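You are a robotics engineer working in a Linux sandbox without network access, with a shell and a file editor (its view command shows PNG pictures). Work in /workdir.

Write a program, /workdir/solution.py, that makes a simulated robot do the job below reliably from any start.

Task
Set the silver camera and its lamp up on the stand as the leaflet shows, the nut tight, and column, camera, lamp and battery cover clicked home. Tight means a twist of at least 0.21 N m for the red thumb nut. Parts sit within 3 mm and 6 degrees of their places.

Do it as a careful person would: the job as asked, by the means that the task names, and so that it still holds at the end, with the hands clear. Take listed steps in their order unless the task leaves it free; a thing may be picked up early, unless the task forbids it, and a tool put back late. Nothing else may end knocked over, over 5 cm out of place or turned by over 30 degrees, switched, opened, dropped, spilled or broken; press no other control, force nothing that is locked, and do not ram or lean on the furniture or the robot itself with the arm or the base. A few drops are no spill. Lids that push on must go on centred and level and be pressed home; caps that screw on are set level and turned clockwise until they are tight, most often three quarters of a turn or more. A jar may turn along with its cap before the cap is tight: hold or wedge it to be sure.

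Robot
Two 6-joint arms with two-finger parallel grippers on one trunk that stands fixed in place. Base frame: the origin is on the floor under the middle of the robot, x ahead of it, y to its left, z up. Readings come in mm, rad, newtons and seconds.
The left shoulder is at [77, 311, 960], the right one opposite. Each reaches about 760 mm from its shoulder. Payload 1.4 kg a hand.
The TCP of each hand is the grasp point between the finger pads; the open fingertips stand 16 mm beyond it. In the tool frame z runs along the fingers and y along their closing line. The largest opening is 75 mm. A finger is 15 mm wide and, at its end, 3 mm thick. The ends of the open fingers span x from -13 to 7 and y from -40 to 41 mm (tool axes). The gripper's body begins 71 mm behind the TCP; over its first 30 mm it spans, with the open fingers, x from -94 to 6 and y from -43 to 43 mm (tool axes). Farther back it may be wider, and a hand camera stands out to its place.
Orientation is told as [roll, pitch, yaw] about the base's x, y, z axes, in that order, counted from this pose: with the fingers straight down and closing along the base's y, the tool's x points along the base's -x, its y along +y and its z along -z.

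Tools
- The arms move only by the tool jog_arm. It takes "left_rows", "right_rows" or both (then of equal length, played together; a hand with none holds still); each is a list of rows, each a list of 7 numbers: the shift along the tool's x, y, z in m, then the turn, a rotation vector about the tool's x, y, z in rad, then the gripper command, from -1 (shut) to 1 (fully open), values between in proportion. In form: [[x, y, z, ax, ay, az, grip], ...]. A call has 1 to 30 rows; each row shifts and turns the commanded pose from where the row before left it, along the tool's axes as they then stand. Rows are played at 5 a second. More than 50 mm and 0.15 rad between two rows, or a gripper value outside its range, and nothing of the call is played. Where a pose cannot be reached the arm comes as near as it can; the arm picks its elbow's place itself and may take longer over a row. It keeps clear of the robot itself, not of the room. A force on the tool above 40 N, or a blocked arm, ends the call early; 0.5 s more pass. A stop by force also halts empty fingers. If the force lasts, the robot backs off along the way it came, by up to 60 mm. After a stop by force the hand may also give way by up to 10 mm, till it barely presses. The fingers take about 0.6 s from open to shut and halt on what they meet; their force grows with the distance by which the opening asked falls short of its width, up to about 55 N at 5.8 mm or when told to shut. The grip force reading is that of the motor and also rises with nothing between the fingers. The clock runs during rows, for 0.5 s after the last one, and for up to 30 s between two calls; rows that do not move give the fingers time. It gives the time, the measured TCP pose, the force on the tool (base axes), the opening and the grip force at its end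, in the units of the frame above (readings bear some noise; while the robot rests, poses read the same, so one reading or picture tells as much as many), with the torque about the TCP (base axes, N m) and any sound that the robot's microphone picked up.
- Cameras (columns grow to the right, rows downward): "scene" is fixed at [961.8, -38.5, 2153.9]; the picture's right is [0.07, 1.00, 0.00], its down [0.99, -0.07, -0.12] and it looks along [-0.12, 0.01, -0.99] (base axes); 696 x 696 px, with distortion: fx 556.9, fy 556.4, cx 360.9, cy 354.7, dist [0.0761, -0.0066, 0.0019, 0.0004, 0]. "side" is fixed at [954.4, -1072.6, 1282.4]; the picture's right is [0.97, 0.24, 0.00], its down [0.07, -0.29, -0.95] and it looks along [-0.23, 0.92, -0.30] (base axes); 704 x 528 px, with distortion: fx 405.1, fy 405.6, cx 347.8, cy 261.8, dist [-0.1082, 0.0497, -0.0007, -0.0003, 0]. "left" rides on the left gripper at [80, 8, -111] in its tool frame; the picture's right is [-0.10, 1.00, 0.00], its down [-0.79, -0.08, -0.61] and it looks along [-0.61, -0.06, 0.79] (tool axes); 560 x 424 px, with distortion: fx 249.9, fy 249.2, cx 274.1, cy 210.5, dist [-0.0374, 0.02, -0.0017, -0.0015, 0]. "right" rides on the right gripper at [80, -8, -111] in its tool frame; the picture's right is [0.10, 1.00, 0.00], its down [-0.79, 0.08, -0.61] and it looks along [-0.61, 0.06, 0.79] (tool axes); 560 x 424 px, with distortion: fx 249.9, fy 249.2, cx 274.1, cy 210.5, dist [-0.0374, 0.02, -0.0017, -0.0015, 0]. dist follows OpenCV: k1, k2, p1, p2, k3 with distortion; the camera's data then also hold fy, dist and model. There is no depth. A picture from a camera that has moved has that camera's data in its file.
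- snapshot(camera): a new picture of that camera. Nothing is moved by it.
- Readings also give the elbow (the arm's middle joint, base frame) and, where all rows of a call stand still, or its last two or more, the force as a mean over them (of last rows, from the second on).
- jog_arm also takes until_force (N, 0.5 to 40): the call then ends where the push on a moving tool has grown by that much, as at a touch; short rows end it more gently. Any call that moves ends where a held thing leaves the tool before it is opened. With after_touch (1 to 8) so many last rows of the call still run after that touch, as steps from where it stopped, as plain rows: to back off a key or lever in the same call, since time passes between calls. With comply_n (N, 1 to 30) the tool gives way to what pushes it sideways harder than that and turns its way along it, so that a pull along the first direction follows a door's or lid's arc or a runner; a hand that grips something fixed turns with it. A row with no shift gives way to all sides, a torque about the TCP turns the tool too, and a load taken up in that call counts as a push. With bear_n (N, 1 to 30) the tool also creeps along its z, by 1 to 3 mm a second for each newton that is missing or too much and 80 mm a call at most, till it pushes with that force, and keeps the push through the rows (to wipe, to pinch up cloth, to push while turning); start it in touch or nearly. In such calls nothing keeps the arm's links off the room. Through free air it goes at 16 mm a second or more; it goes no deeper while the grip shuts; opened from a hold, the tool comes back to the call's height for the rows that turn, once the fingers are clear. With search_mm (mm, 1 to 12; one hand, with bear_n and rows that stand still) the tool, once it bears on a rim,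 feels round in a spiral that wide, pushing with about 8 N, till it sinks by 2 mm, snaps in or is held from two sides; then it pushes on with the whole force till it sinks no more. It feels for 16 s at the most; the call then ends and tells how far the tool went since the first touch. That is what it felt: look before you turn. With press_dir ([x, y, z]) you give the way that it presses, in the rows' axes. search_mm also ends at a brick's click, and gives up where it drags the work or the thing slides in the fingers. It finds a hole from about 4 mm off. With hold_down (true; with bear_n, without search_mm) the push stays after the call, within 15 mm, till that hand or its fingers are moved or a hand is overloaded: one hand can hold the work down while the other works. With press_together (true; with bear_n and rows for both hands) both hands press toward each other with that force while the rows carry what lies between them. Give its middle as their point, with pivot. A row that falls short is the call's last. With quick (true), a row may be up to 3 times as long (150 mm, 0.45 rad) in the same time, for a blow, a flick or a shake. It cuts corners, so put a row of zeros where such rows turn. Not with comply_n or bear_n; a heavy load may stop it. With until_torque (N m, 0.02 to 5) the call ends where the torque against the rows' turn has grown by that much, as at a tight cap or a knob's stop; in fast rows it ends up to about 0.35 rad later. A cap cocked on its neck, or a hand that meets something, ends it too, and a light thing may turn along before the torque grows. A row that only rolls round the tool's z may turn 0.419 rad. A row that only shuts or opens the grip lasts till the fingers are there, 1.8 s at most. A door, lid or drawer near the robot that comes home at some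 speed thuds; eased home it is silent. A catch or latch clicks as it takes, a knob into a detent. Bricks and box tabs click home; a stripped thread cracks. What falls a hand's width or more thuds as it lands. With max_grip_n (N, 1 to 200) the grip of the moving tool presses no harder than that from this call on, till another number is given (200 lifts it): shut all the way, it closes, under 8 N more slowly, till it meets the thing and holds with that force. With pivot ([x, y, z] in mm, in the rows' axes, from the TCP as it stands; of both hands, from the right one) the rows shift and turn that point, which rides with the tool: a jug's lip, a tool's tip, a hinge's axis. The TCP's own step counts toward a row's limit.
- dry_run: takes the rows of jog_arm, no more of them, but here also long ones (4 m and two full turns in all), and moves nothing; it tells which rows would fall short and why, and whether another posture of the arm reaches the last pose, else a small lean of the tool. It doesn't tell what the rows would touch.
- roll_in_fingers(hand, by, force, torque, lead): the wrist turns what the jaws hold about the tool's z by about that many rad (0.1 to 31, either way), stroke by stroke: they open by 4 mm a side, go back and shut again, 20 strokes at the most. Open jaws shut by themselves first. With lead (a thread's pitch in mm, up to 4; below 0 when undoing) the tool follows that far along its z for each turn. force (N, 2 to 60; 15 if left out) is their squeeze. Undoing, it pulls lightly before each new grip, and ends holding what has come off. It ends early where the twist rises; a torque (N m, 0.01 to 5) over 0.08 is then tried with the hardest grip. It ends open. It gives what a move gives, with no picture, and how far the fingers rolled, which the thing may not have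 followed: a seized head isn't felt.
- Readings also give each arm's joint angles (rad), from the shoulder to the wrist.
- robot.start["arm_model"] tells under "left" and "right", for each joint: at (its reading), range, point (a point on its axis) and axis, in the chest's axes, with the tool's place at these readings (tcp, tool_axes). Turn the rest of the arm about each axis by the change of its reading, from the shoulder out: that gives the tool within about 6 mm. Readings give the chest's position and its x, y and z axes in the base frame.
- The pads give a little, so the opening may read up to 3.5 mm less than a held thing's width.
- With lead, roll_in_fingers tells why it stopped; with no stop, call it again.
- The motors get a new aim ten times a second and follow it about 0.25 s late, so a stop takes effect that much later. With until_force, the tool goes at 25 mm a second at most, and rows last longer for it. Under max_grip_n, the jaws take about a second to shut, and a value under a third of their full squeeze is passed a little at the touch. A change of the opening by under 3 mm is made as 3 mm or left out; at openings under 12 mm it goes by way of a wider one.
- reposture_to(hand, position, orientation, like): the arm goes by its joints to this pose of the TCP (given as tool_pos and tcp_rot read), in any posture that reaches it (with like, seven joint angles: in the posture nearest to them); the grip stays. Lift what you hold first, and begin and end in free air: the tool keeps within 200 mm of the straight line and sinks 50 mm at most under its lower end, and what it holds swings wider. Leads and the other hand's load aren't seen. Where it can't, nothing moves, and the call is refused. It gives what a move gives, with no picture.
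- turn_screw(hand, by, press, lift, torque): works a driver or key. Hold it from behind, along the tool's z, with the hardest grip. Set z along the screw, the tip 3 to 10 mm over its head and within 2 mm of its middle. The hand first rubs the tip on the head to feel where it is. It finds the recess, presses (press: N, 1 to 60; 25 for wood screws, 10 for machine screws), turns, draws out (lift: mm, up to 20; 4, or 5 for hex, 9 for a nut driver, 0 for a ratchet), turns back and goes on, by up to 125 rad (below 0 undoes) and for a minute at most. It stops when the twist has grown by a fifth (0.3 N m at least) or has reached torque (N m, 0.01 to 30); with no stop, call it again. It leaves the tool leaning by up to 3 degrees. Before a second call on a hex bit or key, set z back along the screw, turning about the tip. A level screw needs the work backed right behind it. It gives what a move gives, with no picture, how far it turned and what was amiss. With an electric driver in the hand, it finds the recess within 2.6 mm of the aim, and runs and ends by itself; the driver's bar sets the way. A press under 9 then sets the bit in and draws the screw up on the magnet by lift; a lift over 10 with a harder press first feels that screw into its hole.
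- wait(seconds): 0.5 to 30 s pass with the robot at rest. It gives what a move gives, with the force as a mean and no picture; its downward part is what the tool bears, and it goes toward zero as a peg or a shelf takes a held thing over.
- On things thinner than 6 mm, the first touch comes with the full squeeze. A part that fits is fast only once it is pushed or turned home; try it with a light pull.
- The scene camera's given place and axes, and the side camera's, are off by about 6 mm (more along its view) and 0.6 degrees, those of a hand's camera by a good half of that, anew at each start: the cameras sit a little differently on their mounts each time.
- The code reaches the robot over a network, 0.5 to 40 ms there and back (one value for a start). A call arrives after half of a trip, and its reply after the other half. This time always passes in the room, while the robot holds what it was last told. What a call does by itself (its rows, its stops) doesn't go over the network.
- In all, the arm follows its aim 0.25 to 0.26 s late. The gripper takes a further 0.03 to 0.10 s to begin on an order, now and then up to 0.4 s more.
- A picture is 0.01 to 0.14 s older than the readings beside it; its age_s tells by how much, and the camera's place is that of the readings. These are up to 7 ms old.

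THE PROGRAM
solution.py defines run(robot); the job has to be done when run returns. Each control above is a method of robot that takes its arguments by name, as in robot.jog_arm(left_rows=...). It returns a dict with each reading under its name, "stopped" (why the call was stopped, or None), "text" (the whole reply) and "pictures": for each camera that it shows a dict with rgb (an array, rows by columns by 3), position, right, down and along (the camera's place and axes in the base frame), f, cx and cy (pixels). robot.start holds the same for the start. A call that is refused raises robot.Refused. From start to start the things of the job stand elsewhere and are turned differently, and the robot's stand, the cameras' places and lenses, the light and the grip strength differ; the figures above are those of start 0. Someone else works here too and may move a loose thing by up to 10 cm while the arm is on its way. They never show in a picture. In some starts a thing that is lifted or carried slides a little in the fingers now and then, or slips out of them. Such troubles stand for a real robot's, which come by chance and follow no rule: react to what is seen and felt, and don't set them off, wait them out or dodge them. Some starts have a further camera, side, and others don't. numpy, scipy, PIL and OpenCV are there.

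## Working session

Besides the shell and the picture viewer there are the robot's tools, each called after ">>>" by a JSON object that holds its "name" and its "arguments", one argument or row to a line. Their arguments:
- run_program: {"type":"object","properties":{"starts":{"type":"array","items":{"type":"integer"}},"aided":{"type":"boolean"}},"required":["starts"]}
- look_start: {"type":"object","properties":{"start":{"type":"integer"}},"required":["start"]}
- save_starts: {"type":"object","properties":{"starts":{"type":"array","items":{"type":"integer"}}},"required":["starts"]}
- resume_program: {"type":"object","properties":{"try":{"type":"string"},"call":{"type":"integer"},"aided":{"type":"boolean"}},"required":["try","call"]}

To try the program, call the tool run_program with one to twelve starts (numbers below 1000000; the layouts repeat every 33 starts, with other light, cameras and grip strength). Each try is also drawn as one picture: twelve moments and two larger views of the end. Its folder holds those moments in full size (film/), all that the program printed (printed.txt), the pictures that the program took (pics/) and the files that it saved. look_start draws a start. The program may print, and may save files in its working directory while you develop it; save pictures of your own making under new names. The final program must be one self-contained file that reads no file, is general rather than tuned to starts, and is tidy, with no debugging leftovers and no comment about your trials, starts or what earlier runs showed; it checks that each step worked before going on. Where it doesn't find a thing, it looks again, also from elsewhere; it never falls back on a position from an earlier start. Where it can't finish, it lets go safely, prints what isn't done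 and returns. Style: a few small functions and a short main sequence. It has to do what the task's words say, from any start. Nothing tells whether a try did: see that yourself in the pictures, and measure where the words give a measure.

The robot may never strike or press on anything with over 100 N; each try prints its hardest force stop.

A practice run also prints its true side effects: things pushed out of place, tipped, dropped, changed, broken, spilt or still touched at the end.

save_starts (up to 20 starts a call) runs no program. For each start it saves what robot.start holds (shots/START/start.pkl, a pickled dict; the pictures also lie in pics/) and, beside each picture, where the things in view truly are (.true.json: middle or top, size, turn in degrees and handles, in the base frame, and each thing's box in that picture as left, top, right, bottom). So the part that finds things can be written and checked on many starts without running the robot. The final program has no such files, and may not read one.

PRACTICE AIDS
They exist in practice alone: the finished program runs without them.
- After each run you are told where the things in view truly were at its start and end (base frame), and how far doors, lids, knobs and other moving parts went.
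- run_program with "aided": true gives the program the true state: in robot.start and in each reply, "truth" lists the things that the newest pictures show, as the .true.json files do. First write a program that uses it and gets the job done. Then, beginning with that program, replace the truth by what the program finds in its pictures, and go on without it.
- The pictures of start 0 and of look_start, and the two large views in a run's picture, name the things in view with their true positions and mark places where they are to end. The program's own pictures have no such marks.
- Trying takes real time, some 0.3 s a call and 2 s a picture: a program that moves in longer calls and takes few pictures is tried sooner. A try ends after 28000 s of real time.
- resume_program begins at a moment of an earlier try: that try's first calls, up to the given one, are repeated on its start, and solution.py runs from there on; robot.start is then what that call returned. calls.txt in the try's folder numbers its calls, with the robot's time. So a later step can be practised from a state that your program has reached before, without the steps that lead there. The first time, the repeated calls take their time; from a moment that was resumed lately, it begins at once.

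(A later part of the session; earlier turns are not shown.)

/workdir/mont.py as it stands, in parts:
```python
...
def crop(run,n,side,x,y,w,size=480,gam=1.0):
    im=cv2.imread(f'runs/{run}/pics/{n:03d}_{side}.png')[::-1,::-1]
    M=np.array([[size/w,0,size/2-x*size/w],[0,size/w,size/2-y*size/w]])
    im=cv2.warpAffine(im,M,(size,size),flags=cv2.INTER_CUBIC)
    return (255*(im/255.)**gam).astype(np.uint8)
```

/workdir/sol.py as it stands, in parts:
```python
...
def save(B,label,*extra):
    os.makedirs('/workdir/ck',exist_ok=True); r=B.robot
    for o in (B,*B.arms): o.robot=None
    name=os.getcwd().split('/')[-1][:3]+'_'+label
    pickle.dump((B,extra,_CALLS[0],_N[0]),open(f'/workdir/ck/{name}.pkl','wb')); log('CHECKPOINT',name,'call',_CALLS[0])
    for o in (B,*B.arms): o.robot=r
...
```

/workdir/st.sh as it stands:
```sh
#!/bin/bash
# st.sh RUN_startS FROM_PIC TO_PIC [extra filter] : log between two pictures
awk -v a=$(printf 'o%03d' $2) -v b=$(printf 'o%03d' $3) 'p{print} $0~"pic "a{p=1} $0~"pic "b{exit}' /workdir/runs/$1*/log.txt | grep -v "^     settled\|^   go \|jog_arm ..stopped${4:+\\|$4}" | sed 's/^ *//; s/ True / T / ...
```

```bash
cd /workdir && cat src/m_survey.py; W=150 ./st.sh 063_start103 81 88 | cut -c1-130 | head -60
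```

```text
# ---------------------------------------------------------------- the survey

WORK_AREA, ROOM_AREA = np.array([220, 760, -520, 560]), np.array([250, 950, -750, 750])
CELLS = np.array(list(itertools.product(range(280, 700, 50), range(-450, 480, 50), [TABLE + 12])), float)
VIEWPOINTS = np.array([shift(x, y, z) @ turn(Z, azimuth) @ turn(Y, -tilt) @ FINGERS_DOWN for x, y, z, azimuth, tilt in
                       RANDOM.uniform([230, -450, 870, -130, -25], [650, 450, 1010, 130, 60], (4000, 5))])
UNSEEN_THINGS = block(100, 2000, -1500, 1500, 0, TABLE + 60)
CONVINCING, PASSABLE = .46, .28
FINDABLE = ('foot', 'holder', 'bracket', 'lamp', 'camera', 'cover', 'nut', 'battery')


def overhead(bench):
    picture = bench.snapshot('scene')
    bench.fit_group(picture, bench.scene, SURE)
    return View(picture, bench.scene.place(), bench.hands())


def find_scenery(bench):
    """Find the large things that only stand in the way."""
    view, bench.scenery = overhead(bench), []
    for name in BYSTANDERS:
        bench.scenery += [(SHAPES[name], T) for score, T in find(view, KINDS[name], SHAPES[name], ROOM_AREA, bench.around())[:1] if score > .3]


def look_for(bench, view, parts, area, least):
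    """Search a view for parts, the large ones first, and note roughly where they are."""
    for large in (True, False):
        wanted = {p: bench.whole(p) for p in parts if (p.shape.radius > 80) == large}
        others = bench.around(*wanted)
        for part, (score, T) in find_all(view, wanted, area, others, least).items():
            log('   found', part.name, '%.2f' % score, T[:3, 3])
            shape, old = wanted[part], part.place()
            if part.known == MISSING or score > .1 + max(rate(view, part.kind, shape, old, lying(part.name, shape, old, 3, 2), others)[0], .2):
                part.lay(T, ROUGH)


def look_again(bench, part, views, ghosts):
    """Search all views so far once more for a part, but not at the poses where it was wrongly taken to be."""
    shape, others = bench.whole(part), bench.around(part)
    offers = [offer for view in views for offer in find(view, part.kind, shape, view.near(WORK_AREA), others, ghosts)[:1]]
    score, T = max(offers, key=first_item, default=(0, None))
    if score > .25:
        log('   found', part.name, '%.2f' % score, T[:3, 3], 'again')
        part.lay(T, ROUGH)


def worth(point, eyes):
    """How much eyes at these places would learn about something at the point."""
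    rays = eyes - point
    return np.minimum(230 ** 2 / (rays ** 2).sum(-1), 1.3) * np.interp(unit(rays)[..., 2], [.25, .5, .88, .97], [0, 1, 1, .6])


def novelty(point, eyes, views):
    """What is left of their worth after the given views."""
    left = np.ones(len(eyes))
    for view in views:
        left *= 1 - min(worth(point, view.eye), 1) * np.exp(6 * (unit(eyes - point) @ unit(view.eye - point) - 1))
    return left


def views_of(bench, views, point, *but):
    """The views that show a point, the best first, and what they are worth together."""
    views = sorted((v for v in views if v.shows(point[None], bench.around(*but))[0]), key=lambda v: -worth(point, v.eye))
    return views, sum(worth(point, v.eye) * novelty(point, v.eye[None], views[:i])[0] for i, v in enumerate(views))


def wants(bench, views):
    """The points that need more looking at: how much more, the views of them so far, and what may hide them."""
    targets = [(p.centre(), 2.2 if p.name in ('bracket', 'lamp', 'camera') else 1.3, 1, [p]) for p in bench.kit.values() if p.known == ROUGH]
    if any(p.known == MISSING for p in bench.kit.values()):
        free = np.min([shape.gap(apply(inv(T), CELLS)) for shape, T, _ in bench.around()] + [CELLS[:, 2]], 0) > -5
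        targets += [(cell, 1, .06, []) for cell in CELLS[free]]
    return [(point, weight, need - had, old, bench.around(*but)) for point, need, weight, but in targets
            for old, had in [views_of(bench, views, point, *but)] if had < need]


def best_viewpoint(bench, views, lens, tried):
    """The arm and posture from which most of what is wanted can be seen, or None."""
    options, targets = [], wants(bench, views)
    for arm in bench.arms:
        q, slack = arm.solve(VIEWPOINTS)
        some = np.setdiff1d(np.flatnonzero(slack > .15), tried)
        cameras, gain = VIEWPOINTS[some] @ arm.camera.T, np.zeros(len(some))
        eyes, mount = cameras[:, :3, 3], View(lens[arm], arm.camera.T, [(shape, T, 8) for shape, T in gripper(np.eye(4), arm.opening)])
        for point, weight, lack, old, others in targets:
            seen = mount.shows(np.einsum('nji,nj->ni', VIEWPOINTS[some, :3, :3], point - VIEWPOINTS[some, :3, 3]), [], 45)
            for shape, T, _ in others:
                seen[seen] = ~shape.hides(apply(inv(T), point), apply(inv(T), eyes[seen]), 0)
            gain += seen * weight * np.minimum(worth(point, eyes) * novelty(point, eyes, old), lack + .3)
        best = np.argsort(-gain)[:200]
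        room = clearance(carrying(arm, q[some[best]]), obstacles(bench, arm.held) + [UNSEEN_THINGS], 50)
        options += [(gain[i] * (.4 if arm.held else 1), arm, some[i], q[some[i]]) for i in best[room > 42][:1]]
    gain, *choice = max(options, key=lambda option: option[0], default=[0])
    return choice if gain > .06 else None


def lettering(view, T):
    """How much lighter the bracket, at the pose T in the camera's frame, is along its lettered front than along its back."""
    picture, rows = view.picture, [np.array([(x, y, 9.3) for x in np.r_[-78:-47, 48:79]]) for y in (-12, 12)]
    pixels = np.array([picture.project(apply(T, row)) for row in rows])
    seen = picture.inside(pixels).all(0) & ~np.any([SHAPES['bracket'].hides(inv(T)[:3, 3], row + Z, 0) for row in rows], 0)
    front, rear = np.log(picture.read(picture.rgb.min(2), pixels) + 4)
    return seen @ np.clip(front - rear, -.5, .5) * unit(inv(T)[:3, 3])[2].clip(min=0) ** 2


def judge(bench, part, start, views):
    """The merit of the pose, at or near the start, that best explains all views of a part, and that pose."""
    shape, others, poses, verdicts = bench.whole(part), bench.around(part), [start], []
    centre = apply(start, part.shape.middle)
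    views = views_of(bench, views, centre, part)[0][:4]
    for view in views[:3]:
        for _, T in find(view, part.kind, shape, np.repeat(centre[:2], 2) + [-24, 25] * 2, others)[:4]:
            if all(abs(apply(T, shape.corners) - apply(other, shape.corners)).max() > 5 for other in poses):
                poses.append(T)
    for T in poses:
        fits = [view.locate(shape, T, lying(part.name, shape, T, 2, 1.5) / 2 + spread(1.2, 1.2, 1.2, .7, .7, .7), others) for view in views]
        amounts, merits = np.array([(0, 0)] + [(fit.amount, fit.merit) for fit in fits if fit]).T
        letters = sum(lettering(view, fit.T) for view, fit in zip(views, fits) if fit) if part.name == 'bracket' else 0
        shown = max((showing(view, shape, fit) for view, fit in zip(views, fits) if fit and fit.amount), default=0)
        verdicts.append((amounts @ (merits - .25) + 2 * letters, shown * amounts @ merits / (amounts.sum() + 1)))
    best = max(range(len(poses)), key=verdicts.__getitem__)
    log('   judge', part.name, len(views), 'best', best, *['%.0f/%.2f' % v for v in sorted(verdicts)[::-1][:3]], poses[best][:3, 3])
    return verdicts[best][1], poses[best]


def confirm(bench, part, starts, views, least):
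    """Settle a part at the best pose near these starts if that has the least merit, else count it missing."""
    merit, T = max((judge(bench, part, start, views) for start in starts), key=first_item)
    if part.parent and merit > PASSABLE and T is starts[0]:
        part.known = SURE
    elif merit > least:
        part.lay(T, SURE)
        bench.spots.append(part.centre()[:2])
    else:
        part.lay(T, MISSING)


def survey(bench):
    """Find every part that is missing or in doubt: from above, then with the hand cameras from several sides."""
    def having(known):
        return [p for p in bench.kit.values() if p.known == known]

    if len(having(SURE)) == len(bench.kit):
        return
    for arm in bench.arms:
        park(bench, arm)
    above, views, tried, ghosts = overhead(bench), [], [], collections.defaultdict(list)
    look_for(bench, above, [p for p in having(MISSING) + having(ROUGH) if p.name in FINDABLE], WORK_AREA, .13)
    lens, choice = {arm: Picture(bench.robot.start['pictures'][arm.side]) for arm in bench.arms}, True
    while having(ROUGH) or having(MISSING) and choice:
        choice = len(tried) < 30 and best_viewpoint(bench, views, lens, tried)
        if choice:
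            arm, index, q = choice
            tried.append(index)
            with contextlib.suppress(Trouble):
                park(bench, arm.other)
                go(bench, arm, q, [UNSEEN_THINGS])
                views += [view for view in [bench.look(arm, True)] if view.placed]
                for view in views[-1:]:
                    look_for(bench, view, having(MISSING), view.near(WORK_AREA), .25)
        unfinished = [point for point, *_ in wants(bench, views)] if choice and len(tried) % 10 else []
        for part in having(ROUGH):
            if not any(np.allclose(point, part.centre()) for point in unfinished):
                confirm(bench, part, [part.place()], views, CONVINCING)
                if part.known == MISSING:
                    ghosts[part.name].append(part.place())
                    if len(ghosts[part.name]) < 6:
                        look_again(bench, part, [above] + views, ghosts[part.name])
    for part in having(MISSING):
        if ghosts[part.name]:
            confirm(bench, part, ghosts[part.name], views, PASSABLE + .08 * (part.name in ROUND))
fit lamp T q 0.49 n 377 s 1.4 [-0.4 0.1 -0.7 -0.1 0.5 -0.1]
fit bracket T q 0.72 n 275 s 1.6 [-0.6 -0.1 0.4 0 0 0.2]
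fit nut T q 0.64 n 83 s 0.6 [-0.1 0 0 0 0 0]
fit column T q 0.90 n 42 s 1.0 [0.2 0 0 0 0 0]
pic o082 call 628
seated lamp [True, True] [-0.2 -0.3 -0.5 0.2 0 0.4]
CHECKPOINT 063_103_5 call 628
==== STEP 5 call 628 02:43:56 MB 600
ROUTE battery 2.07 right 14 [0 0 39.0] [0.2 0.7 -0.7]
group filter q 0.65 n 638 s 1.3 [-0.9 0.1 0 -0.1 0.1 0.2]
fit filter T q 0.72 n 230 s 0.5 [-0.1 0 0 0 0 0]
fit battery F q 0.18 n 46 s 0.5 [-0.2 0.8 0 0 0 0.1]
fit bracket T q 0.61 n 43 s 0.9 [0 0 0 0 -0.1 0]
fit lamp T q 0.80 n 40 s 0.3 [0 0 0 0 0 0]
fit diffuser T q 0.90 n 21 s 0.6 [-0.1 0 0 0 0 0]
pic o083 call 635
group filter q 0.66 n 657 s 0.5 [-0.3 -0.6 -0.1 -0.3 0.1 -0.1]
fit filter T q 0.72 n 229 s 0.5 [0 0 0 -0.1 0 -0.1]
fit battery F q 0.22 n 43 s 0.4 [-0.2 0.6 0 0 0 0.1]
fit bracket T q 0.65 n 43 s 0.6 [0 0 0 0 0 0]
fit lamp T q 0.79 n 42 s 0.2 [0 0 0 0 0 0]
fit diffuser T q 0.92 n 20 s 0.4 [0 0 0 0 0 0]
fit column T q 0.50 n 13 s 0.3 [0 0 0 0 0 0]
pic o084 call 636
TROUBLE the battery is not seen where it was call 636
group holder q 0.74 n 498 s 0.7 [0.7 -0.7 -3.4 0 0 0.1]
group lamp q 0.54 n 1315 s 0.7 [-0.4 -0.5 -0.2 0 0.1 0.1]
fit lamp T q 0.35 n 494 s 0.5 [-0.3 -0.2 -0.2 0 0 0]
fit bracket T q 0.69 n 149 s 0.8 [0 0 -0.1 0 0 0]
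fit filter T q 0.67 n 51 s 0.6 [0 -0.1 0 0 0 0]
fit column T q 0.63 n 40 s 0.2 [0 0 0 0 0 0]
pic o085 call 643
group foot q 0.64 n 1195 s 1.0 [0.5 -0.3 -0.5 -0.1 0 0]
fit lamp T q 0.35 n 176 s 0.4 [0 0 0 0 0 0]
fit bracket T q 0.74 n 128 s 0.6 [0 0 0.1 0 0 0]
fit filter T q 0.71 n 114 s 0.7 [0 0 0.1 0 0 0]
fit nut T q 0.64 n 60 s 0.4 [0 0 0 0 0 0]
fit column T q 0.83 n 36 s 0.2 [0 0 0 0 0 0]
pic o086 call 648
group lamp q 0.56 n 1010 s 0.8 [0 0.1 0 -0.1 0 0]
fit lamp T q 0.43 n 295 s 0.5 [0 0.1 0 0 0 0]
fit filter T q 0.63 n 125 s 1.1 [0 0 0.1 0 -0.1 0]
fit bracket T q 0.72 n 72 s 0.4 [0 0 0 0 0 0]
fit column T q 0.74 n 60 s 0.4 [0 0 0 0 0 0]
fit nut T q 0.61 n 18 s 0.2 [0 0 0 0 0 0]
pic o087 call 653
judge battery 2 best 1 29/0.51 0/0.25 -2/0.22 [450.5 -23.6 760]
ROUTE battery 1.50 right 14 [0 0 39.0] [0.7 0.4 -0.6]
group holder q 0.64 n 947 s 0.7 [0.2 0.2 -0.1 0 0 0]
fit filter T q 0.77 n 181 s 1.7 [0 0.1 -0.4 0 -0.1 0]
fit column T q 0.75 n 64 s 0.4 [0 0 0 0 0 0]
fit bracket T q 0.73 n 38 s 0.3 [0 0 0 0 0 0]
fit lamp F q 0.18 n 36 s 0.1 [0 0 0 0 0 0]
fit nut T q 0.70 n 12 s 0.2 [0 0 0 0 0 0]
pic o088 call 657
```

```bash
cd /workdir && rm -f v/a.png && python - <<'E'
from PIL import Image
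d='runs/064_start111/pics/'
import glob
names=['747_right.png','748_right.png','756_right.png','760_right.png','753_right.png','750_scene.png']
im=Image.new('RGB',(560*3,424*2))
for i,n in enumerate(names):
    a=Image.open(d+n).convert('RGB')
    if 'scene' in n: a=a.crop((200,130,480,342)).resize((560,424),Image.BICUBIC)
    im.paste(a,((i%3)*560,(i//3)*424))
im.save('v/a.png')
E
cat src/h_find.py
```

```text
# ---------------------------------------------------------------- finding things on the table

class View:
    """A picture, the camera's place when it was taken, and the hands that were then in the way (room frame)."""

    def __init__(self, picture, place, hands):
        self.picture, self.eye, self.T, self.hands = picture, place[:3, 3], inv(place), hands

    def pixels(self, points):
        return self.picture.project(apply(self.T, points))

    def near(self, area):
        """The part of an area that lies close enough to be searched."""
        reach = max(330, self.eye[2] - TABLE)
        return np.clip(np.repeat(self.eye[:2], 2) + [-reach, reach] * 2, np.repeat(area[::2], 2), np.repeat(area[1::2], 2))

    def shows(self, points, others, border=3):
        seen = self.picture.inside(self.pixels(points), border)
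        for shape, T, margin in self.hands + others:
            seen[seen] = ~shape.hides(apply(inv(T), self.eye), apply(inv(T), points[seen]), margin)
        return seen

    def locate(self, shape, T, cov, others):
        return locate(self.picture, shape, self.T @ T, cov, [(s, self.T @ place, margin) for s, place, margin in self.hands + others])


def core(shape):
    """Points inside a shape's main solid."""
    corners = shape.solids[0][1]
    ends = corners[np.linspace(0, len(corners) - 1, 16).astype(int)] - corners.mean(0)
    return corners.mean(0) + np.r_[ends * .85, ends[::2] * .45]


def carry(poses, points):
    return (poses[:, :3].reshape(-1, 4) @ np.c_[points, np.ones(len(points))].T.astype(poses.dtype)).reshape(-1, 3, len(points)).transpose(0, 2, 1)


def colour_match(picture, shape, tone, poses):
    share = picture.pick(picture.tone(tone), picture.project(carry(poses, core(shape)))).mean(1)
    return np.minimum(share + .35, 1)


def edge_match(picture, shape, poses, blur, count):
    """The mean edge evidence on the faces turned to the camera, for many poses at once."""
    marks = np.cumsum(np.linalg.norm(shape.b - shape.a, axis=1) * shape.weight)
    along = np.interp((np.arange(count) + .5) / count * marks[-1], np.r_[0, marks], np.arange(len(marks) + 1))
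    i = along.astype(int)
    points = shape.a[i] + (along - i)[:, None] * (shape.b - shape.a)[i]
    eyes = -np.einsum('hji,hj->hi', poses[:, :3, :3], poses[:, :3, 3])
    f1, f2 = (eyes @ n[i].T - (n[i] * points).sum(1) for n in (shape.n1, shape.n2))
    pixels = picture.project(carry(poses, points))
    tangent = picture.project(carry(poses, points + unit(shape.b - shape.a)[i])) - pixels
    weight = np.where(shape.smooth[i] > 0, f1 * f2 < 0, np.maximum(f1, f2) > 0) * np.hypot(tangent[..., 0], tangent[..., 1])
    return (picture.edges_at(pixels, tangent, shape.shade[i], blur) * weight).sum(1) / (weight.sum(1) + 1e-6)


def lying(name, shape, T, length, degrees):
    """The covariance of a thing that lies on the table; only a bracket may lean on something."""
    tilt = (5, 7, 3) if name == 'bracket' else (.3, .4, .4)
    middle = adjoint(inv(T) @ pose(apply(T, shape.middle), T[:3, :3] if name == 'bracket' else None))
    return middle @ spread(length, length, *tilt, degrees) @ middle.T


def resting(shape, tilt):
    """The pose of a tilted shape that touches the table, its middle above the origin."""
    T = tilt @ pose(-core(shape).mean(0))
    return shift(z=TABLE - apply(T, shape.corners)[:, 2].min()) @ T


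def overlaps(name, shape, T, others):
    """Whether a thing would be inside or on top of another; only the bracket may lie on top."""
    points = apply(T, core(shape))
    if name != 'bracket':
        points = np.array([points * [1, 1, 0] + Z * z for z in np.arange(TABLE + 4, points[:, 2].max() + 4, 4)])
    return any((other.gap(apply(inv(place), points.reshape(-1, 3))) < -2.5).reshape(-1, 24).any(0).sum() > 3 for other, place, _ in others)


def guesses(view, kind, shape, area, others, ghosts, count=18):
    """Poses on the table, within the area (x0, x1, y0, y1), at which colour and edges suggest the thing."""
    name, picture, found = kind.name, view.picture, []
    distance = np.linalg.norm(view.eye - np.r_[np.clip(view.eye[:2], area[::2], area[1::2]), TABLE])
    pixel = distance / picture.K[0, 0]
    blur = np.clip(round(shape.radius / pixel / 14), 1, 6)
    step = 1.4 * blur * pixel
    places = np.mgrid[area[0]:area[1] + 1:step, area[2]:area[3] + 1:step, :1].reshape(3, -1).T
    span = int(3.5 * shape.radius / pixel)
    likeness = np.minimum(cv2.blur(picture.tone(kind.tone), (3 * blur, 3 * blur)), cv2.blur(picture.tone('wood'), (span, span)))
    for tilt, height in kind.rests:
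        rest = shift(z=height) @ resting(shape, tilt)
        middles = places + apply(rest, core(shape).mean(0))
        likely = picture.pick(likeness, view.pixels(middles)) > .2
        for T in ghosts:
            likely &= np.linalg.norm((middles - apply(T, shape.middle))[:, :2], axis=1) > 12 + shape.radius / 4
        likely[likely] = view.shows(middles[likely], others)
        round_one = not kind.period or name in ROUND and abs(tilt[2, 2]) > .9
        for yaw in [0] if round_one else np.arange(0, kind.period, min(step / shape.radius / DEG, 12)):
            poses = np.tile(turn(Z, yaw) @ rest, (likely.sum(), 1, 1))
            poses[:, :3, 3] += places[likely]
            found.append(poses.astype(np.float32))
    poses = np.concatenate(found)
    seen = view.T.astype(np.float32) @ poses
    colour = np.concatenate([colour_match(picture, shape, kind.tone, some) for some in np.array_split(seen, len(seen) // 20000 + 1)])
    order = np.flatnonzero(colour > .5)
    for samples, keep in ((72, 8000), (240, 2000)):
        edges = [edge_match(picture, shape, seen[some], blur, samples) for some in np.array_split(order, len(order) // 4000 + 1)]
        order = order[np.argsort(-np.concatenate(edges) * colour[order])[:keep]]
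    best, corners = [], carry(poses[order], core(shape)[:16:3])
    while len(order) and len(best) < count:
        T = pose(poses[order[0], :3, 3], Rotation.from_matrix(poses[order[0], :3, :3]).as_matrix())
        crowd = sum(np.linalg.norm(apply(T, shape.middle) - apply(other, shape.middle)) < shape.radius / 2 for other in best)
        if crowd < 7 and not overlaps(name, shape, T, others):
            best.append(T)
        apart = np.linalg.norm(corners - corners[0], axis=2).max(1) > 2.5 * step
        order, corners = order[apart], corners[apart]
    return [(T, lying(name, shape, T, .6 * step, .6 * step / shape.radius / DEG)) for T in best]


def showing(view, shape, fit):
    """Next to 1 if a fit rests on most of the shape's outline, less if much of it is hidden."""
    return min(fit.amount / Outline(view.picture, shape, fit.T).weight.sum() + .3, 1)


def rate(view, kind, shape, T, cov, others):
    """The score and the pose of the thing's best fit near T."""
    fit = view.locate(shape, T, cov, others)
    if not (fit and fit.amount):
        return 0, T
    return fit.merit * showing(view, shape, fit) * colour_match(view.picture, shape, kind.tone, fit.T[None])[0], inv(view.T) @ fit.T


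def find(view, kind, shape, area, others, ghosts=()):
    """Scores and poses for the thing in one view, the best first, but none at the poses that have proved wrong."""
    found = [rate(view, kind, shape, T, cov, others) for T, cov in guesses(view, kind, shape, area, others, ghosts)]
    return sorted((item for item in found if item[0] > 0), key=first_item, reverse=True)


def find_all(view, wanted, area, others, least):
    """Find several things, given as shapes by part; where two claim one place, the better match gets it."""
    found, offers, others = {}, {}, list(others)
    while len(found) < len(wanted):
        for part in wanted.keys() - found.keys() - offers.keys():
            offers[part] = (find(view, part.kind, wanted[part], area, others) + [(0, None)])[0]
        part = max(offers, key=lambda part: offers[part][0])
        if offers[part][0] < least:
            break
        found[part] = offers.pop(part)
        others.append((wanted[part], found[part][1], 1))
        offers = {p: (score, T) for p, (score, T) in offers.items()
                  if T is None or not overlaps(p.name, wanted[p], T, others[-1:]) and view.shows(apply(T, core(wanted[p])), others[-1:]).mean() > .8}
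    return found
```

View /workdir/v/a.png

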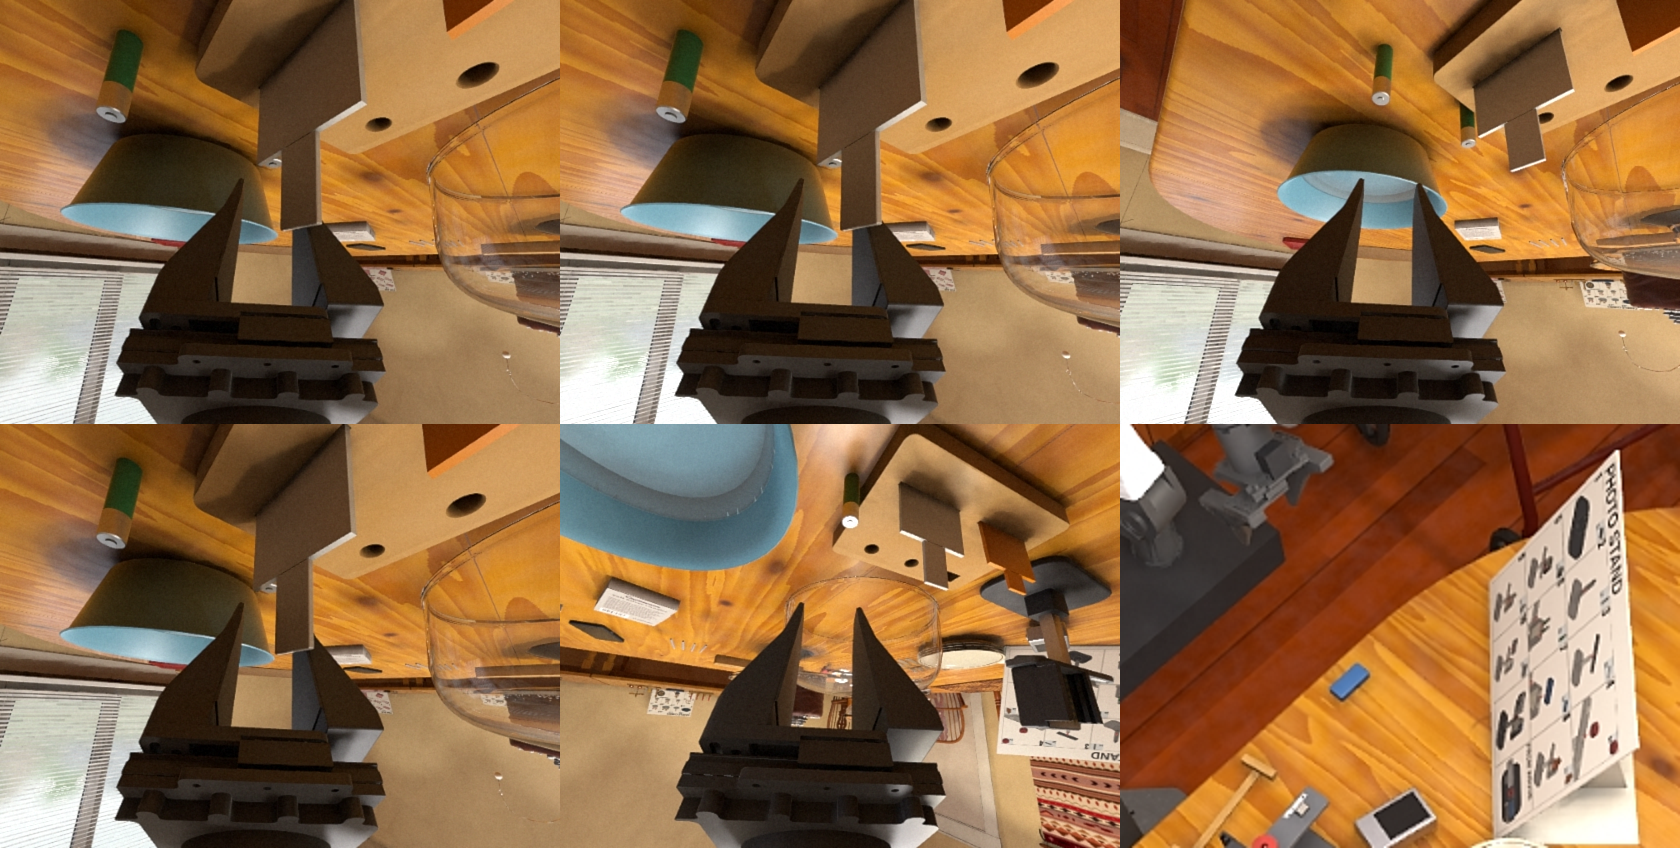

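```bash
cd /workdir && cat src/n_route.py; sed -n 1,200p src/j_space.py
```

```text
# ---------------------------------------------------------------- from where a part lies to its seat, by one hand or both

MEETINGS = np.array([pose(p, R) for p, R in zip(RANDOM.uniform([330, -90, 990], [450, 90, 1110], (6000, 3)),
                                               Rotation.random(6000, random_state=0).as_matrix())])
POKES = np.array([turn(Z, azimuth) @ turn(Y, -tilt) @ FINGERS_DOWN @ shift(z=-16) for azimuth in range(-180, 180, 15) for tilt in (0, 20, 40, 55)])


def share_seen(points, eyes, others):
    """For each eye, the share of the points that nothing hides from it."""
    seen = np.ones((len(points), len(eyes)), bool)
    for (row, point), (shape, T) in itertools.product(zip(seen, points), others):
        row[row] = ~shape.hides(apply(inv(T), point), apply(inv(T), eyes[row]), 0)
    return seen.mean(0)


def picking(arm, name, place, T, width, others):
    """For each hold, the cost of picking a part up with it; the hand's camera should see the part on the way."""
    costs = ease_of(arm, place @ T, wide(width), [back(0), back(45), up(35)], others)
    ok = np.isfinite(costs)
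    if ok.any():
        eyes = (place @ T[ok] @ shift(z=-45) @ arm.camera.T)[:, :3, 3]
        costs[ok] += 2 * (1 - share_seen(apply(place, core(SHAPES[name])[::3]), eyes, others)) ** 2
    return costs


def ways_to_take(bench, name, place, others):
    """The holds with which a part at this place can be picked up, the best first."""
    grasps, turns, ways = GRASPS(name, False), turns_of(name), []
    T, width, own = (turns[:, None] @ grasps.T).reshape(-1, 4, 4), np.tile(grasps.width, len(turns)), np.tile(grasps.cost, len(turns))
    for arm in bench.arms:
        costs = picking(arm, name, place, T, width, others) + own
        ways += [(costs[i], Hold(arm, T[i], width[i])) for i in np.flatnonzero(costs < np.inf)]
    return [hold for _, hold in sorted(ways, key=first_item)]


def placing(bench, arm, seat, T, width, held=False):
    """For each hold: the cost of seating the part with it, the turn to give the part, and the height to let go at. A hold already taken may be tight."""
    turns, costs = turns_of(seat.part.name), []
    poses = (seat.place() @ turns[:, None] @ T).reshape(-1, 4, 4)
    for height in seat.drops:
        moves = [up(height + (2 if held else -1.5 * seat.snaps)), lambda P: up(height)(back(40)(P)), up(seat.clear)]
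        costs.append(ease_of(arm, poses, np.tile(eased(width), len(turns)), moves, obstacles(bench, seat.part), 0 if held else 2.4) + .03 * height)
    costs = np.reshape(costs, (-1, len(T)))
    height, which = np.divmod(costs.argmin(0), len(turns))
    return costs.min(0), turns[which], np.array(seat.drops)[height]


def beside(giver, T, width):
    """The cost of each of the other hand's holds while the giver still holds on."""
    side, gaps = giver.arm.other.side, np.full(len(T), 12.)
    for mine, theirs, opening, other_opening in ((0, 0, eased(giver.width), wide(width)), (0, 22, giver.width, wide(width)),
                                                 (20, 0, eased(giver.width), width), (0, 45, giver.width, wide(width))):
        ok = gaps > 4
        hand = hand_obstacles(giver.arm.side, giver.T @ shift(z=-mine), opening)
        gaps[ok] = np.minimum(gaps[ok], clearance(hand_clouds(side, T[ok] @ shift(z=-theirs), other_opening[ok]), hand, 12, 4))
    return np.where(gaps > 4, .08 * (12 - gaps), np.inf)


def meeting(bench, part, giver, taker):
    """A pose of the part in free air at which both hands can hold it, or None."""
    solved = [hold.arm.solve(MEETINGS @ hold.T @ shift(z=-away)) for hold in (giver, taker) for away in (0, 45)]
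    slack = np.min([slack for _, slack in solved], 0)
    for i in [i for i in np.argsort(-slack)[:25] if slack[i] > .15]:
        mine, theirs = (np.array([q[i] for q, _ in pair]) for pair in (solved[:2], solved[2:]))
        links = arm_obstacles(giver.arm, mine[0], giver.width)[-3:]
        if (clearance(arm_clouds(giver.arm, mine, 75), obstacles(bench, part)).min() > 25
                and clearance(arm_clouds(taker.arm, theirs, 75), obstacles(bench, part) + links).min() > 25):
            return MEETINGS[i]
    return None


def likeliest(costs, count):
    """The indices of some of the cheapest options, shuffled a little so that they differ."""
    return [i for i in np.argsort(costs + RANDOM.uniform(0, .25, len(costs)))[:count] if np.isfinite(costs[i])]


def plan_route(bench, seat):
    """The holds, one after the other, by which a part gets to its seat (it may be in a hand already), or None."""
    name = seat.part.name
    return route_by(bench, seat, GRASPS(name, False)) or name in LAST_RESORT and route_by(bench, seat, GRASPS(name, True))


def route_by(bench, seat, grasps):
    part = seat.part
    turns = turns_of(part.name)
    T, width, own = (turns[:, None] @ grasps.T).reshape(-1, 4, 4), np.tile(grasps.width, len(turns)), np.tile(grasps.cost, len(turns))
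    ends = {arm: np.tile(placing(bench, arm, seat, grasps.T, grasps.width)[0], len(turns)) for arm in bench.arms}

    def onward(giver, hand_overs):
        costs = own + (ends[giver.arm.other] if hand_overs == 1 else 0)
        some = np.array(likeliest(costs, 500), int)
        costs = costs[some] + beside(giver, T[some], width[some])
        for k in likeliest(costs, 12):
            taker = Hold(giver.arm.other, T[some[k]], width[some[k]])
            place = meeting(bench, part, giver, taker)
            rest = None if place is None else onward(taker, 1) if hand_overs > 1 else (0, [])
            if rest:
                return costs[k] + rest[0] + .7, [taker._replace(meeting=place)] + rest[1]
        return None

    routes, firsts = [], []
    for arm in bench.arms:
        if arm.held is part:
            hold = Hold(arm, inv(part.T), arm.width)
            firsts.append((0, hold))
            routes.append((placing(bench, arm, seat, hold.T[None], np.array([hold.width]), True)[0][0], [hold]))
        elif arm.other.held is not part:
            costs = picking(arm, part.name, part.place(), T, width, obstacles(bench, part)) + own
            firsts += [(costs[i], Hold(arm, T[i], width[i])) for i in likeliest(costs, 14)]
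            routes += [(costs[i] + ends[arm][i], [Hold(arm, T[i], width[i])]) for i in [np.argmin(costs + ends[arm])]]
    routes = [route for route in routes if np.isfinite(route[0])]
    for hand_overs in (1, 2):
        if not routes:
            found = ((cost, hold, onward(hold, hand_overs)) for cost, hold in sorted(firsts, key=first_item))
            routes = list(itertools.islice(((cost + rest[0], [hold] + rest[1]) for cost, hold, rest in found if rest), 5))
    cost, route = min(routes, key=first_item, default=(0, []))
    log('ROUTE', part.name, '%.2f' % cost, *[x for h in route for x in (h.arm.side, h.width, (h.T @ inv(FINGERTIP))[:3, 3], h.T[:3, 2])])
    return route


def pushed(part, point, way):
    """Where a part on the table will be when a point of it has been pushed along the way."""
    T, corners = part.place(), apply(part.place(), part.shape.corners)
    sole = corners[corners[:, 2] < corners[:, 2].min() + 1]
    middle, grip = sole.mean(0), .6 * sole[:, :2].var(0).sum()
    for _ in range(8):
        lever = (point - middle)[:2]
        step = pose(point + way / 8) @ pose(R=rotation(Z * (lever[0] * way[1] - lever[1] * way[0]) / 8 / (grip + lever @ lever))) @ pose(-point)
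        T, middle, point = step @ T, apply(step, middle), point + way / 8
    return T


def pushes(part):
    """Points low on the sides of a part, or on the raised edge of one that leans, each with the way to push there."""
    corners = apply(part.place(), part.shape.solids[0][1])
    low, high = corners.min(0), corners.max(0)
    first, sides, offsets = (0, 8, [0]) if part.name in ROUND else (heading(part.place()[:3, 0]), 4, [0, -.7, .7])
    for k, offset in itertools.product(range(sides), offsets):
        ahead, across, _ = turn(Z, first + 360 * k / sides)[:3, :3].T
        depth, lateral = corners @ ahead, corners @ across
        height = max(min(max(low[2], TABLE) + 6, high[2]), corners[depth < depth.min() + 3, 2].min() - 3)
        point = ahead * depth.min() + across * (lateral.mean() + offset * np.ptp(lateral) / 2) + Z * height
        yield from ((point, ahead * length) for length in (25, 42))


def plan_push(bench, part):
    """The arm, the pose of its shut fingers and the push after which the part can best be taken, and the part's new pose."""
    start, options = part.place(), []
    others, nearest = obstacles(bench, part), min(part.centre()[0], bench.foot.centre()[0] - 130)
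    for point, way in pushes(part):
        ends = np.array([pushed(part, point, way * share) for share in (.5, 1)])
        tipping = point[2] > TABLE + 11
        room = min(clearance([(PART_CLOUDS[part.name], ends)], others[1:]).min(), clearance([(PART_CLOUDS[part.name], ends[1:])], bench.scenery)[0] - 12)
        if room < 3 or apply(ends[1], part.shape.middle)[0] < nearest - 30 * tipping:
            continue
        tools = pose(point - 14 * unit(way)) @ POKES
        tools = tools[clearance(hand_clouds('left', pose(5 * unit(way)) @ tools, 0), [(part.shape, start)]) > 0]
        moves = [back(0), back(45), lambda P: pose(way + 7 * unit(way)) @ P]
        cost, arm, tool = min(((costs.min(), arm, tools[costs.argmin()]) for arm in bench.arms if len(tools)
                               for costs in [ease_of(arm, tools, np.zeros(len(tools)), moves, others)]), key=first_item, default=(np.inf,) * 3)
        if cost < np.inf:
            gain = np.log(len(ways_to_take(bench, part.name, ends[1], others)) + .1) + 3 * tipping + RANDOM.uniform(0, 1)
            options.append((cost - gain, arm, tool, way + 7 * unit(way), ends[1]))
    log('PUSH', part.name, [('%.1f' % o[0], o[3].round().tolist()) for o in sorted(options, key=first_item)][:3])
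    return min(options, key=first_item, default=(None,) * 5)[1:]


def nudge(bench, part):
    """Push a part that no hand can take along the table, to where one can; tell whether there was a way to."""
    arm, tool, way, end = plan_push(bench, part)
    if arm is None:
        return False
    park(bench, arm.other)
    approach(bench, arm, part, inv(part.place()) @ tool, 0)
    arm.line(pose(way) @ arm.place(), step=4)
    part.lay(end, ROUGH)
    arm.line(pose(-way / 5) @ arm.place() @ shift(z=-40), step=8)
    return True


def move_aside(bench, part, taken):
    """Move a loose part to a spot that stays free; tell whether that could be done."""
    for hold in ways_to_take(bench, part.name, part.place(), obstacles(bench, part))[:24:8]:
        spot = free_spot(bench, part, hold, taken)
        if spot is not None:
            pick_up(bench, part, hold)
            put_down(bench, hold.arm, spot)
            survey(bench)
            return True
    return False


def ways_after(bench, part, seats, *gone):
    """The ways to take a part once these seats are filled and these other parts are gone."""
    built = [(seat.part.shape, seat.final()) for seat in seats]
    return ways_to_take(bench, part.name, part.place(), obstacles(bench, part, *gone, *[seat.part for seat in seats]) + built)


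def neighbours(bench, part):
    """A loose part and the loose parts nearest to it."""
    distances = {p: np.linalg.norm(p.centre() - part.centre()) for p in bench.parts if p.seat and not p.parent}
    return [p for p in sorted(distances, key=distances.get)[:3] if distances[p] < 200]


def unblock(bench, part, seats=()):
    """Move aside a part that cannot be fetched once these seats are filled, or a neighbour that is in the way."""
    taken = [(p.shape, p.seat.final()) for p in bench.kit.values() if p.seat] + [(part.shape, part.place())]
    return any(move_aside(bench, p, taken) for p in neighbours(bench, part) if p is part or ways_after(bench, part, seats, p))


def hand_over(bench, taker):
    giver = taker.arm.other
    part = giver.held
    go(bench, giver, giver.solve(taker.meeting @ inv(part.T))[0])
    check_held(bench, giver)
    grip(bench, taker.arm, part, taker.T, taker.width)
    giver.held = None
    withdraw(giver)
    check_held(bench, taker.arm)
    park(bench, giver)


def fetch(bench, seat):
    """Get the part into a hand that can seat it, and return that arm."""
    part, route = seat.part, plan_route(bench, seat)
    if not route:
        if isinstance(part.parent, Arm):
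            put_down(bench, part.parent)
        elif not (part.parent or unblock(bench, part) or nudge(bench, part)):
            for p in neighbours(bench, part):
                p.known = ROUGH
        raise Trouble('the %s cannot be brought to its place as it lay' % part.name)
    if not route[0].arm.held:
        pick_up(bench, part, route[0])
    for hold in route[1:]:
        hand_over(bench, hold)
    return route[-1].arm
# ---------------------------------------------------------------- clearances and free paths

def surface(solids, spacing):
    """Points spread over the faces of convex solids."""
    points = []
    for _, corners in solids:
        for triangle in corners[ConvexHull(corners).simplices]:
            n = int(np.linalg.norm(triangle - np.roll(triangle, 1, 0), axis=1).max() / spacing * 1.5) + 1
            points.append(np.array([(i, j, n - i - j) for i in range(n + 1) for j in range(n + 1 - i)]) / n @ triangle)
    points = np.concatenate([corners for _, corners in solids] + points)
    return points[np.unique((points / spacing).round(), axis=0, return_index=True)[1]]


class Cloud:
    """Balls that move together."""

    def __init__(self, points, sizes):
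        self.points = np.array(points, float)
        self.sizes = sizes + np.zeros(len(self.points))
        self.middle = (self.points.min(0) + self.points.max(0)) / 2
        self.radius = (np.linalg.norm(self.points - self.middle, axis=1) + self.sizes).max()

    def gap(self, points):
        return (cdist(points, self.points) - self.sizes).min(1)

    def hides(self, eye, points, grow):
        rays = points - eye
        along = np.clip(rays @ (self.points - eye).T / (rays * rays).sum(1)[:, None], 0, 1)
        return (((eye + along[..., None] * rays[:, None] - self.points) ** 2).sum(2) < (self.sizes + grow) ** 2).any(1)


def finger_clouds(side):
    tip, root = surface(FINGERS[side].solids[:2], 3.5), surface(FINGERS[side].solids[2:5], 8)
    return [Cloud(tip, 0), Cloud(root, np.clip(-.1 * (root[:, 2] + 15), 0, 4))]


def camera_cloud(mount):
    box = apply(mount, [0, 0, -14])
    return Cloud(np.linspace(box, [-10, 0, -135], 7), [27] + [13] * 6)


def link_clouds(chain):
    p = chain.points
    return {1: Cloud(np.linspace(p[1], p[2], 8), 52), 2: Cloud(np.linspace(p[2], p[3], 8), np.linspace(66, 48, 8)),
            3: Cloud([p[3], chain.wrist, p[4], p[4] + 22 * unit(p[4] - chain.wrist)], [48, 42, 44, 40])}


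FINGER_CLOUDS = {side: finger_clouds(side) for side in FINGERS}
PALM_CLOUD = Cloud(surface(PALM.solids, 14), 5)
CAMERA_CLOUDS = {side: camera_cloud(mount) for side, mount in MOUNT.items()}
PART_CLOUDS = {name: Cloud(surface(shape.solids, 5), 0) for name, shape in SHAPES.items() if name not in BYSTANDERS}


def block(*limits):
    shape = Shape()
    shape.solid(box_corners(*limits))
    return shape.done(), np.eye(4)


FURNITURE = [block(100, 2000, -1500, 1500, 0, TABLE - 1.5), block(-200, 135, -400, 400, 850, 925), block(-200, 70, -70, 70, 0, 1600)]


def hand_clouds(side, T, opening):
    """The clouds of a hand at the tool poses T, each with its poses."""
    clouds = [(PALM_CLOUD, T), (CAMERA_CLOUDS[side], T)]
    for finger, pieces in FINGER_CLOUDS.items():
        moved = T.copy()
        moved[:, :3, 3] += T[:, :3, 1] * finger * np.reshape(opening, (-1, 1)) / 2
        clouds += [(cloud, moved) for cloud in pieces]
    return clouds


def hand_obstacles(side, T, opening):
    return gripper(T, opening) + [(CAMERA_CLOUDS[side], T)]


def arm_clouds(arm, q, opening):
    links = arm.parent.place() @ arm.chain.links(q + arm.angles - arm.q)
    return hand_clouds(arm.side, links[:, 5] @ arm.chain.tool, opening) + [(c, links[:, j]) for j, c in arm.links.items() if j > 1]


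def arm_obstacles(arm, q, opening):
    links = arm.parent.place() @ arm.chain.links(q + arm.angles - arm.q)
    return hand_obstacles(arm.side, links[5] @ arm.chain.tool, opening) + [(c, links[j]) for j, c in arm.links.items()]


def body(arm):
    return arm_obstacles(arm, arm.q, arm.opening)


def carrying(arm, q):
    """The clouds of an arm and of what it holds."""
    return arm_clouds(arm, q, arm.opening) + ([(PART_CLOUDS[arm.held.name], arm.pose_at(q) @ arm.held.T)] if arm.held else [])


def clearance(clouds, obstacles, most=30., least=-1.):
    """For each pose of the clouds, the gap to the nearest obstacle; it is exact only between least and most."""
    gaps = np.full(len(clouds[0][1]), float(most))
    middles = np.concatenate([T[:, :3, :3] @ cloud.middle + T[:, :3, 3] for cloud, T in clouds])
    for obstacle, place in obstacles if len(gaps) else ():
        back = inv(place)
        for (cloud, T), rough in zip(clouds, obstacle.gap(apply(back, middles)).reshape(len(clouds), -1)):
            near = np.flatnonzero((rough - cloud.radius < gaps) & (gaps > least))
            for some in np.split(near, range(200, len(near), 200)) if len(near) else ():
                M = back @ T[some]
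                points = cloud.points @ M[:, :3, :3].transpose(0, 2, 1) + M[:, None, :3, 3]
                gaps[some] = np.minimum(gaps[some], (obstacle.gap(points.reshape(-1, 3)).reshape(len(some), -1) - cloud.sizes).min(1))
    return gaps


JOINT_REACH = np.array([500, 500, 420, 250, 200, 110])
RANDOM = np.random.default_rng(0)


def travel(a, b):
    """About how far (mm) the hand goes between two postures."""
    return np.linalg.norm((a - b) * JOINT_REACH, axis=-1)


def plan_path(arm, goal, obstacles, margin):
    """Postures that lead to the goal with a margin to spare: straight if that is free, else by two random trees."""
    def room(q):
        return clearance(carrying(arm, q), obstacles, margin + 1)

    def advance(a, b):
        """How far the straight way from a to b is free, and whether that is all of it."""
        q = np.linspace(a, b, int(travel(a, b) / 12) + 2)
        needed = np.minimum(ends[0] + margin / 130 * travel(q, arm.q), ends[1] + margin / 130 * travel(q, goal)).clip(max=margin)
        for i in range(1, len(q), 12):
            blocked = room(q[i:i + 12]) < needed[i:i + 12]
            if blocked.any():
                return q[max(i + blocked.argmax() - 2, 0)], False
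        return b, True

    def grow(tree, target):
        branch = tree[travel(np.array([branch[-1] for branch in tree]), target).argmin()]
        end, arrived = advance(branch[-1], target)
        tree.append(branch + [end])
        return arrived

    ends = np.minimum(room(np.array([arm.q, goal])) - 3, margin / 2)
    trees = [[arm.q]], [[goal]]
    met = grow(trees[0], goal) and grow(trees[1], goal)
    for k in range(300):
        if met:
            break
        target = arm.q + np.clip(RANDOM.uniform(-.4, 1.4), 0, 1) * (goal - arm.q)
        target += (RANDOM.normal(size=6) * [.3, .3, .3, .5, .4, .5] + [0, -.3, 0, 0, 0, 0]) * RANDOM.uniform(.3, .8 + k / 150)
        if arm.solve(arm.pose_at(target))[1] > .08:
            grow(trees[k % 2], target)
            met = grow(trees[1 - k % 2], trees[k % 2][-1][-1])
    if not met:
        return None
    corners = trees[0][-1] + trees[1][-1][-2::-1]
    for _ in range(2 if len(corners) > 3 else 1):
        corners = [a + s * (b - a) for a, b in zip(corners, corners[1:]) for s in (0, .5)] + [goal]
        short = [0]
        while short[-1] < len(corners) - 1:
            short.append(next((j for j in range(len(corners) - 1, short[-1] + 1, -1) if advance(corners[short[-1]], corners[j])[1]), short[-1] + 1))
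        corners = [corners[j] for j in short]
    return [np.linspace(a, b, int(travel(a, b) / 12) + 2)[1:] for a, b in zip(corners, corners[1:])]
```

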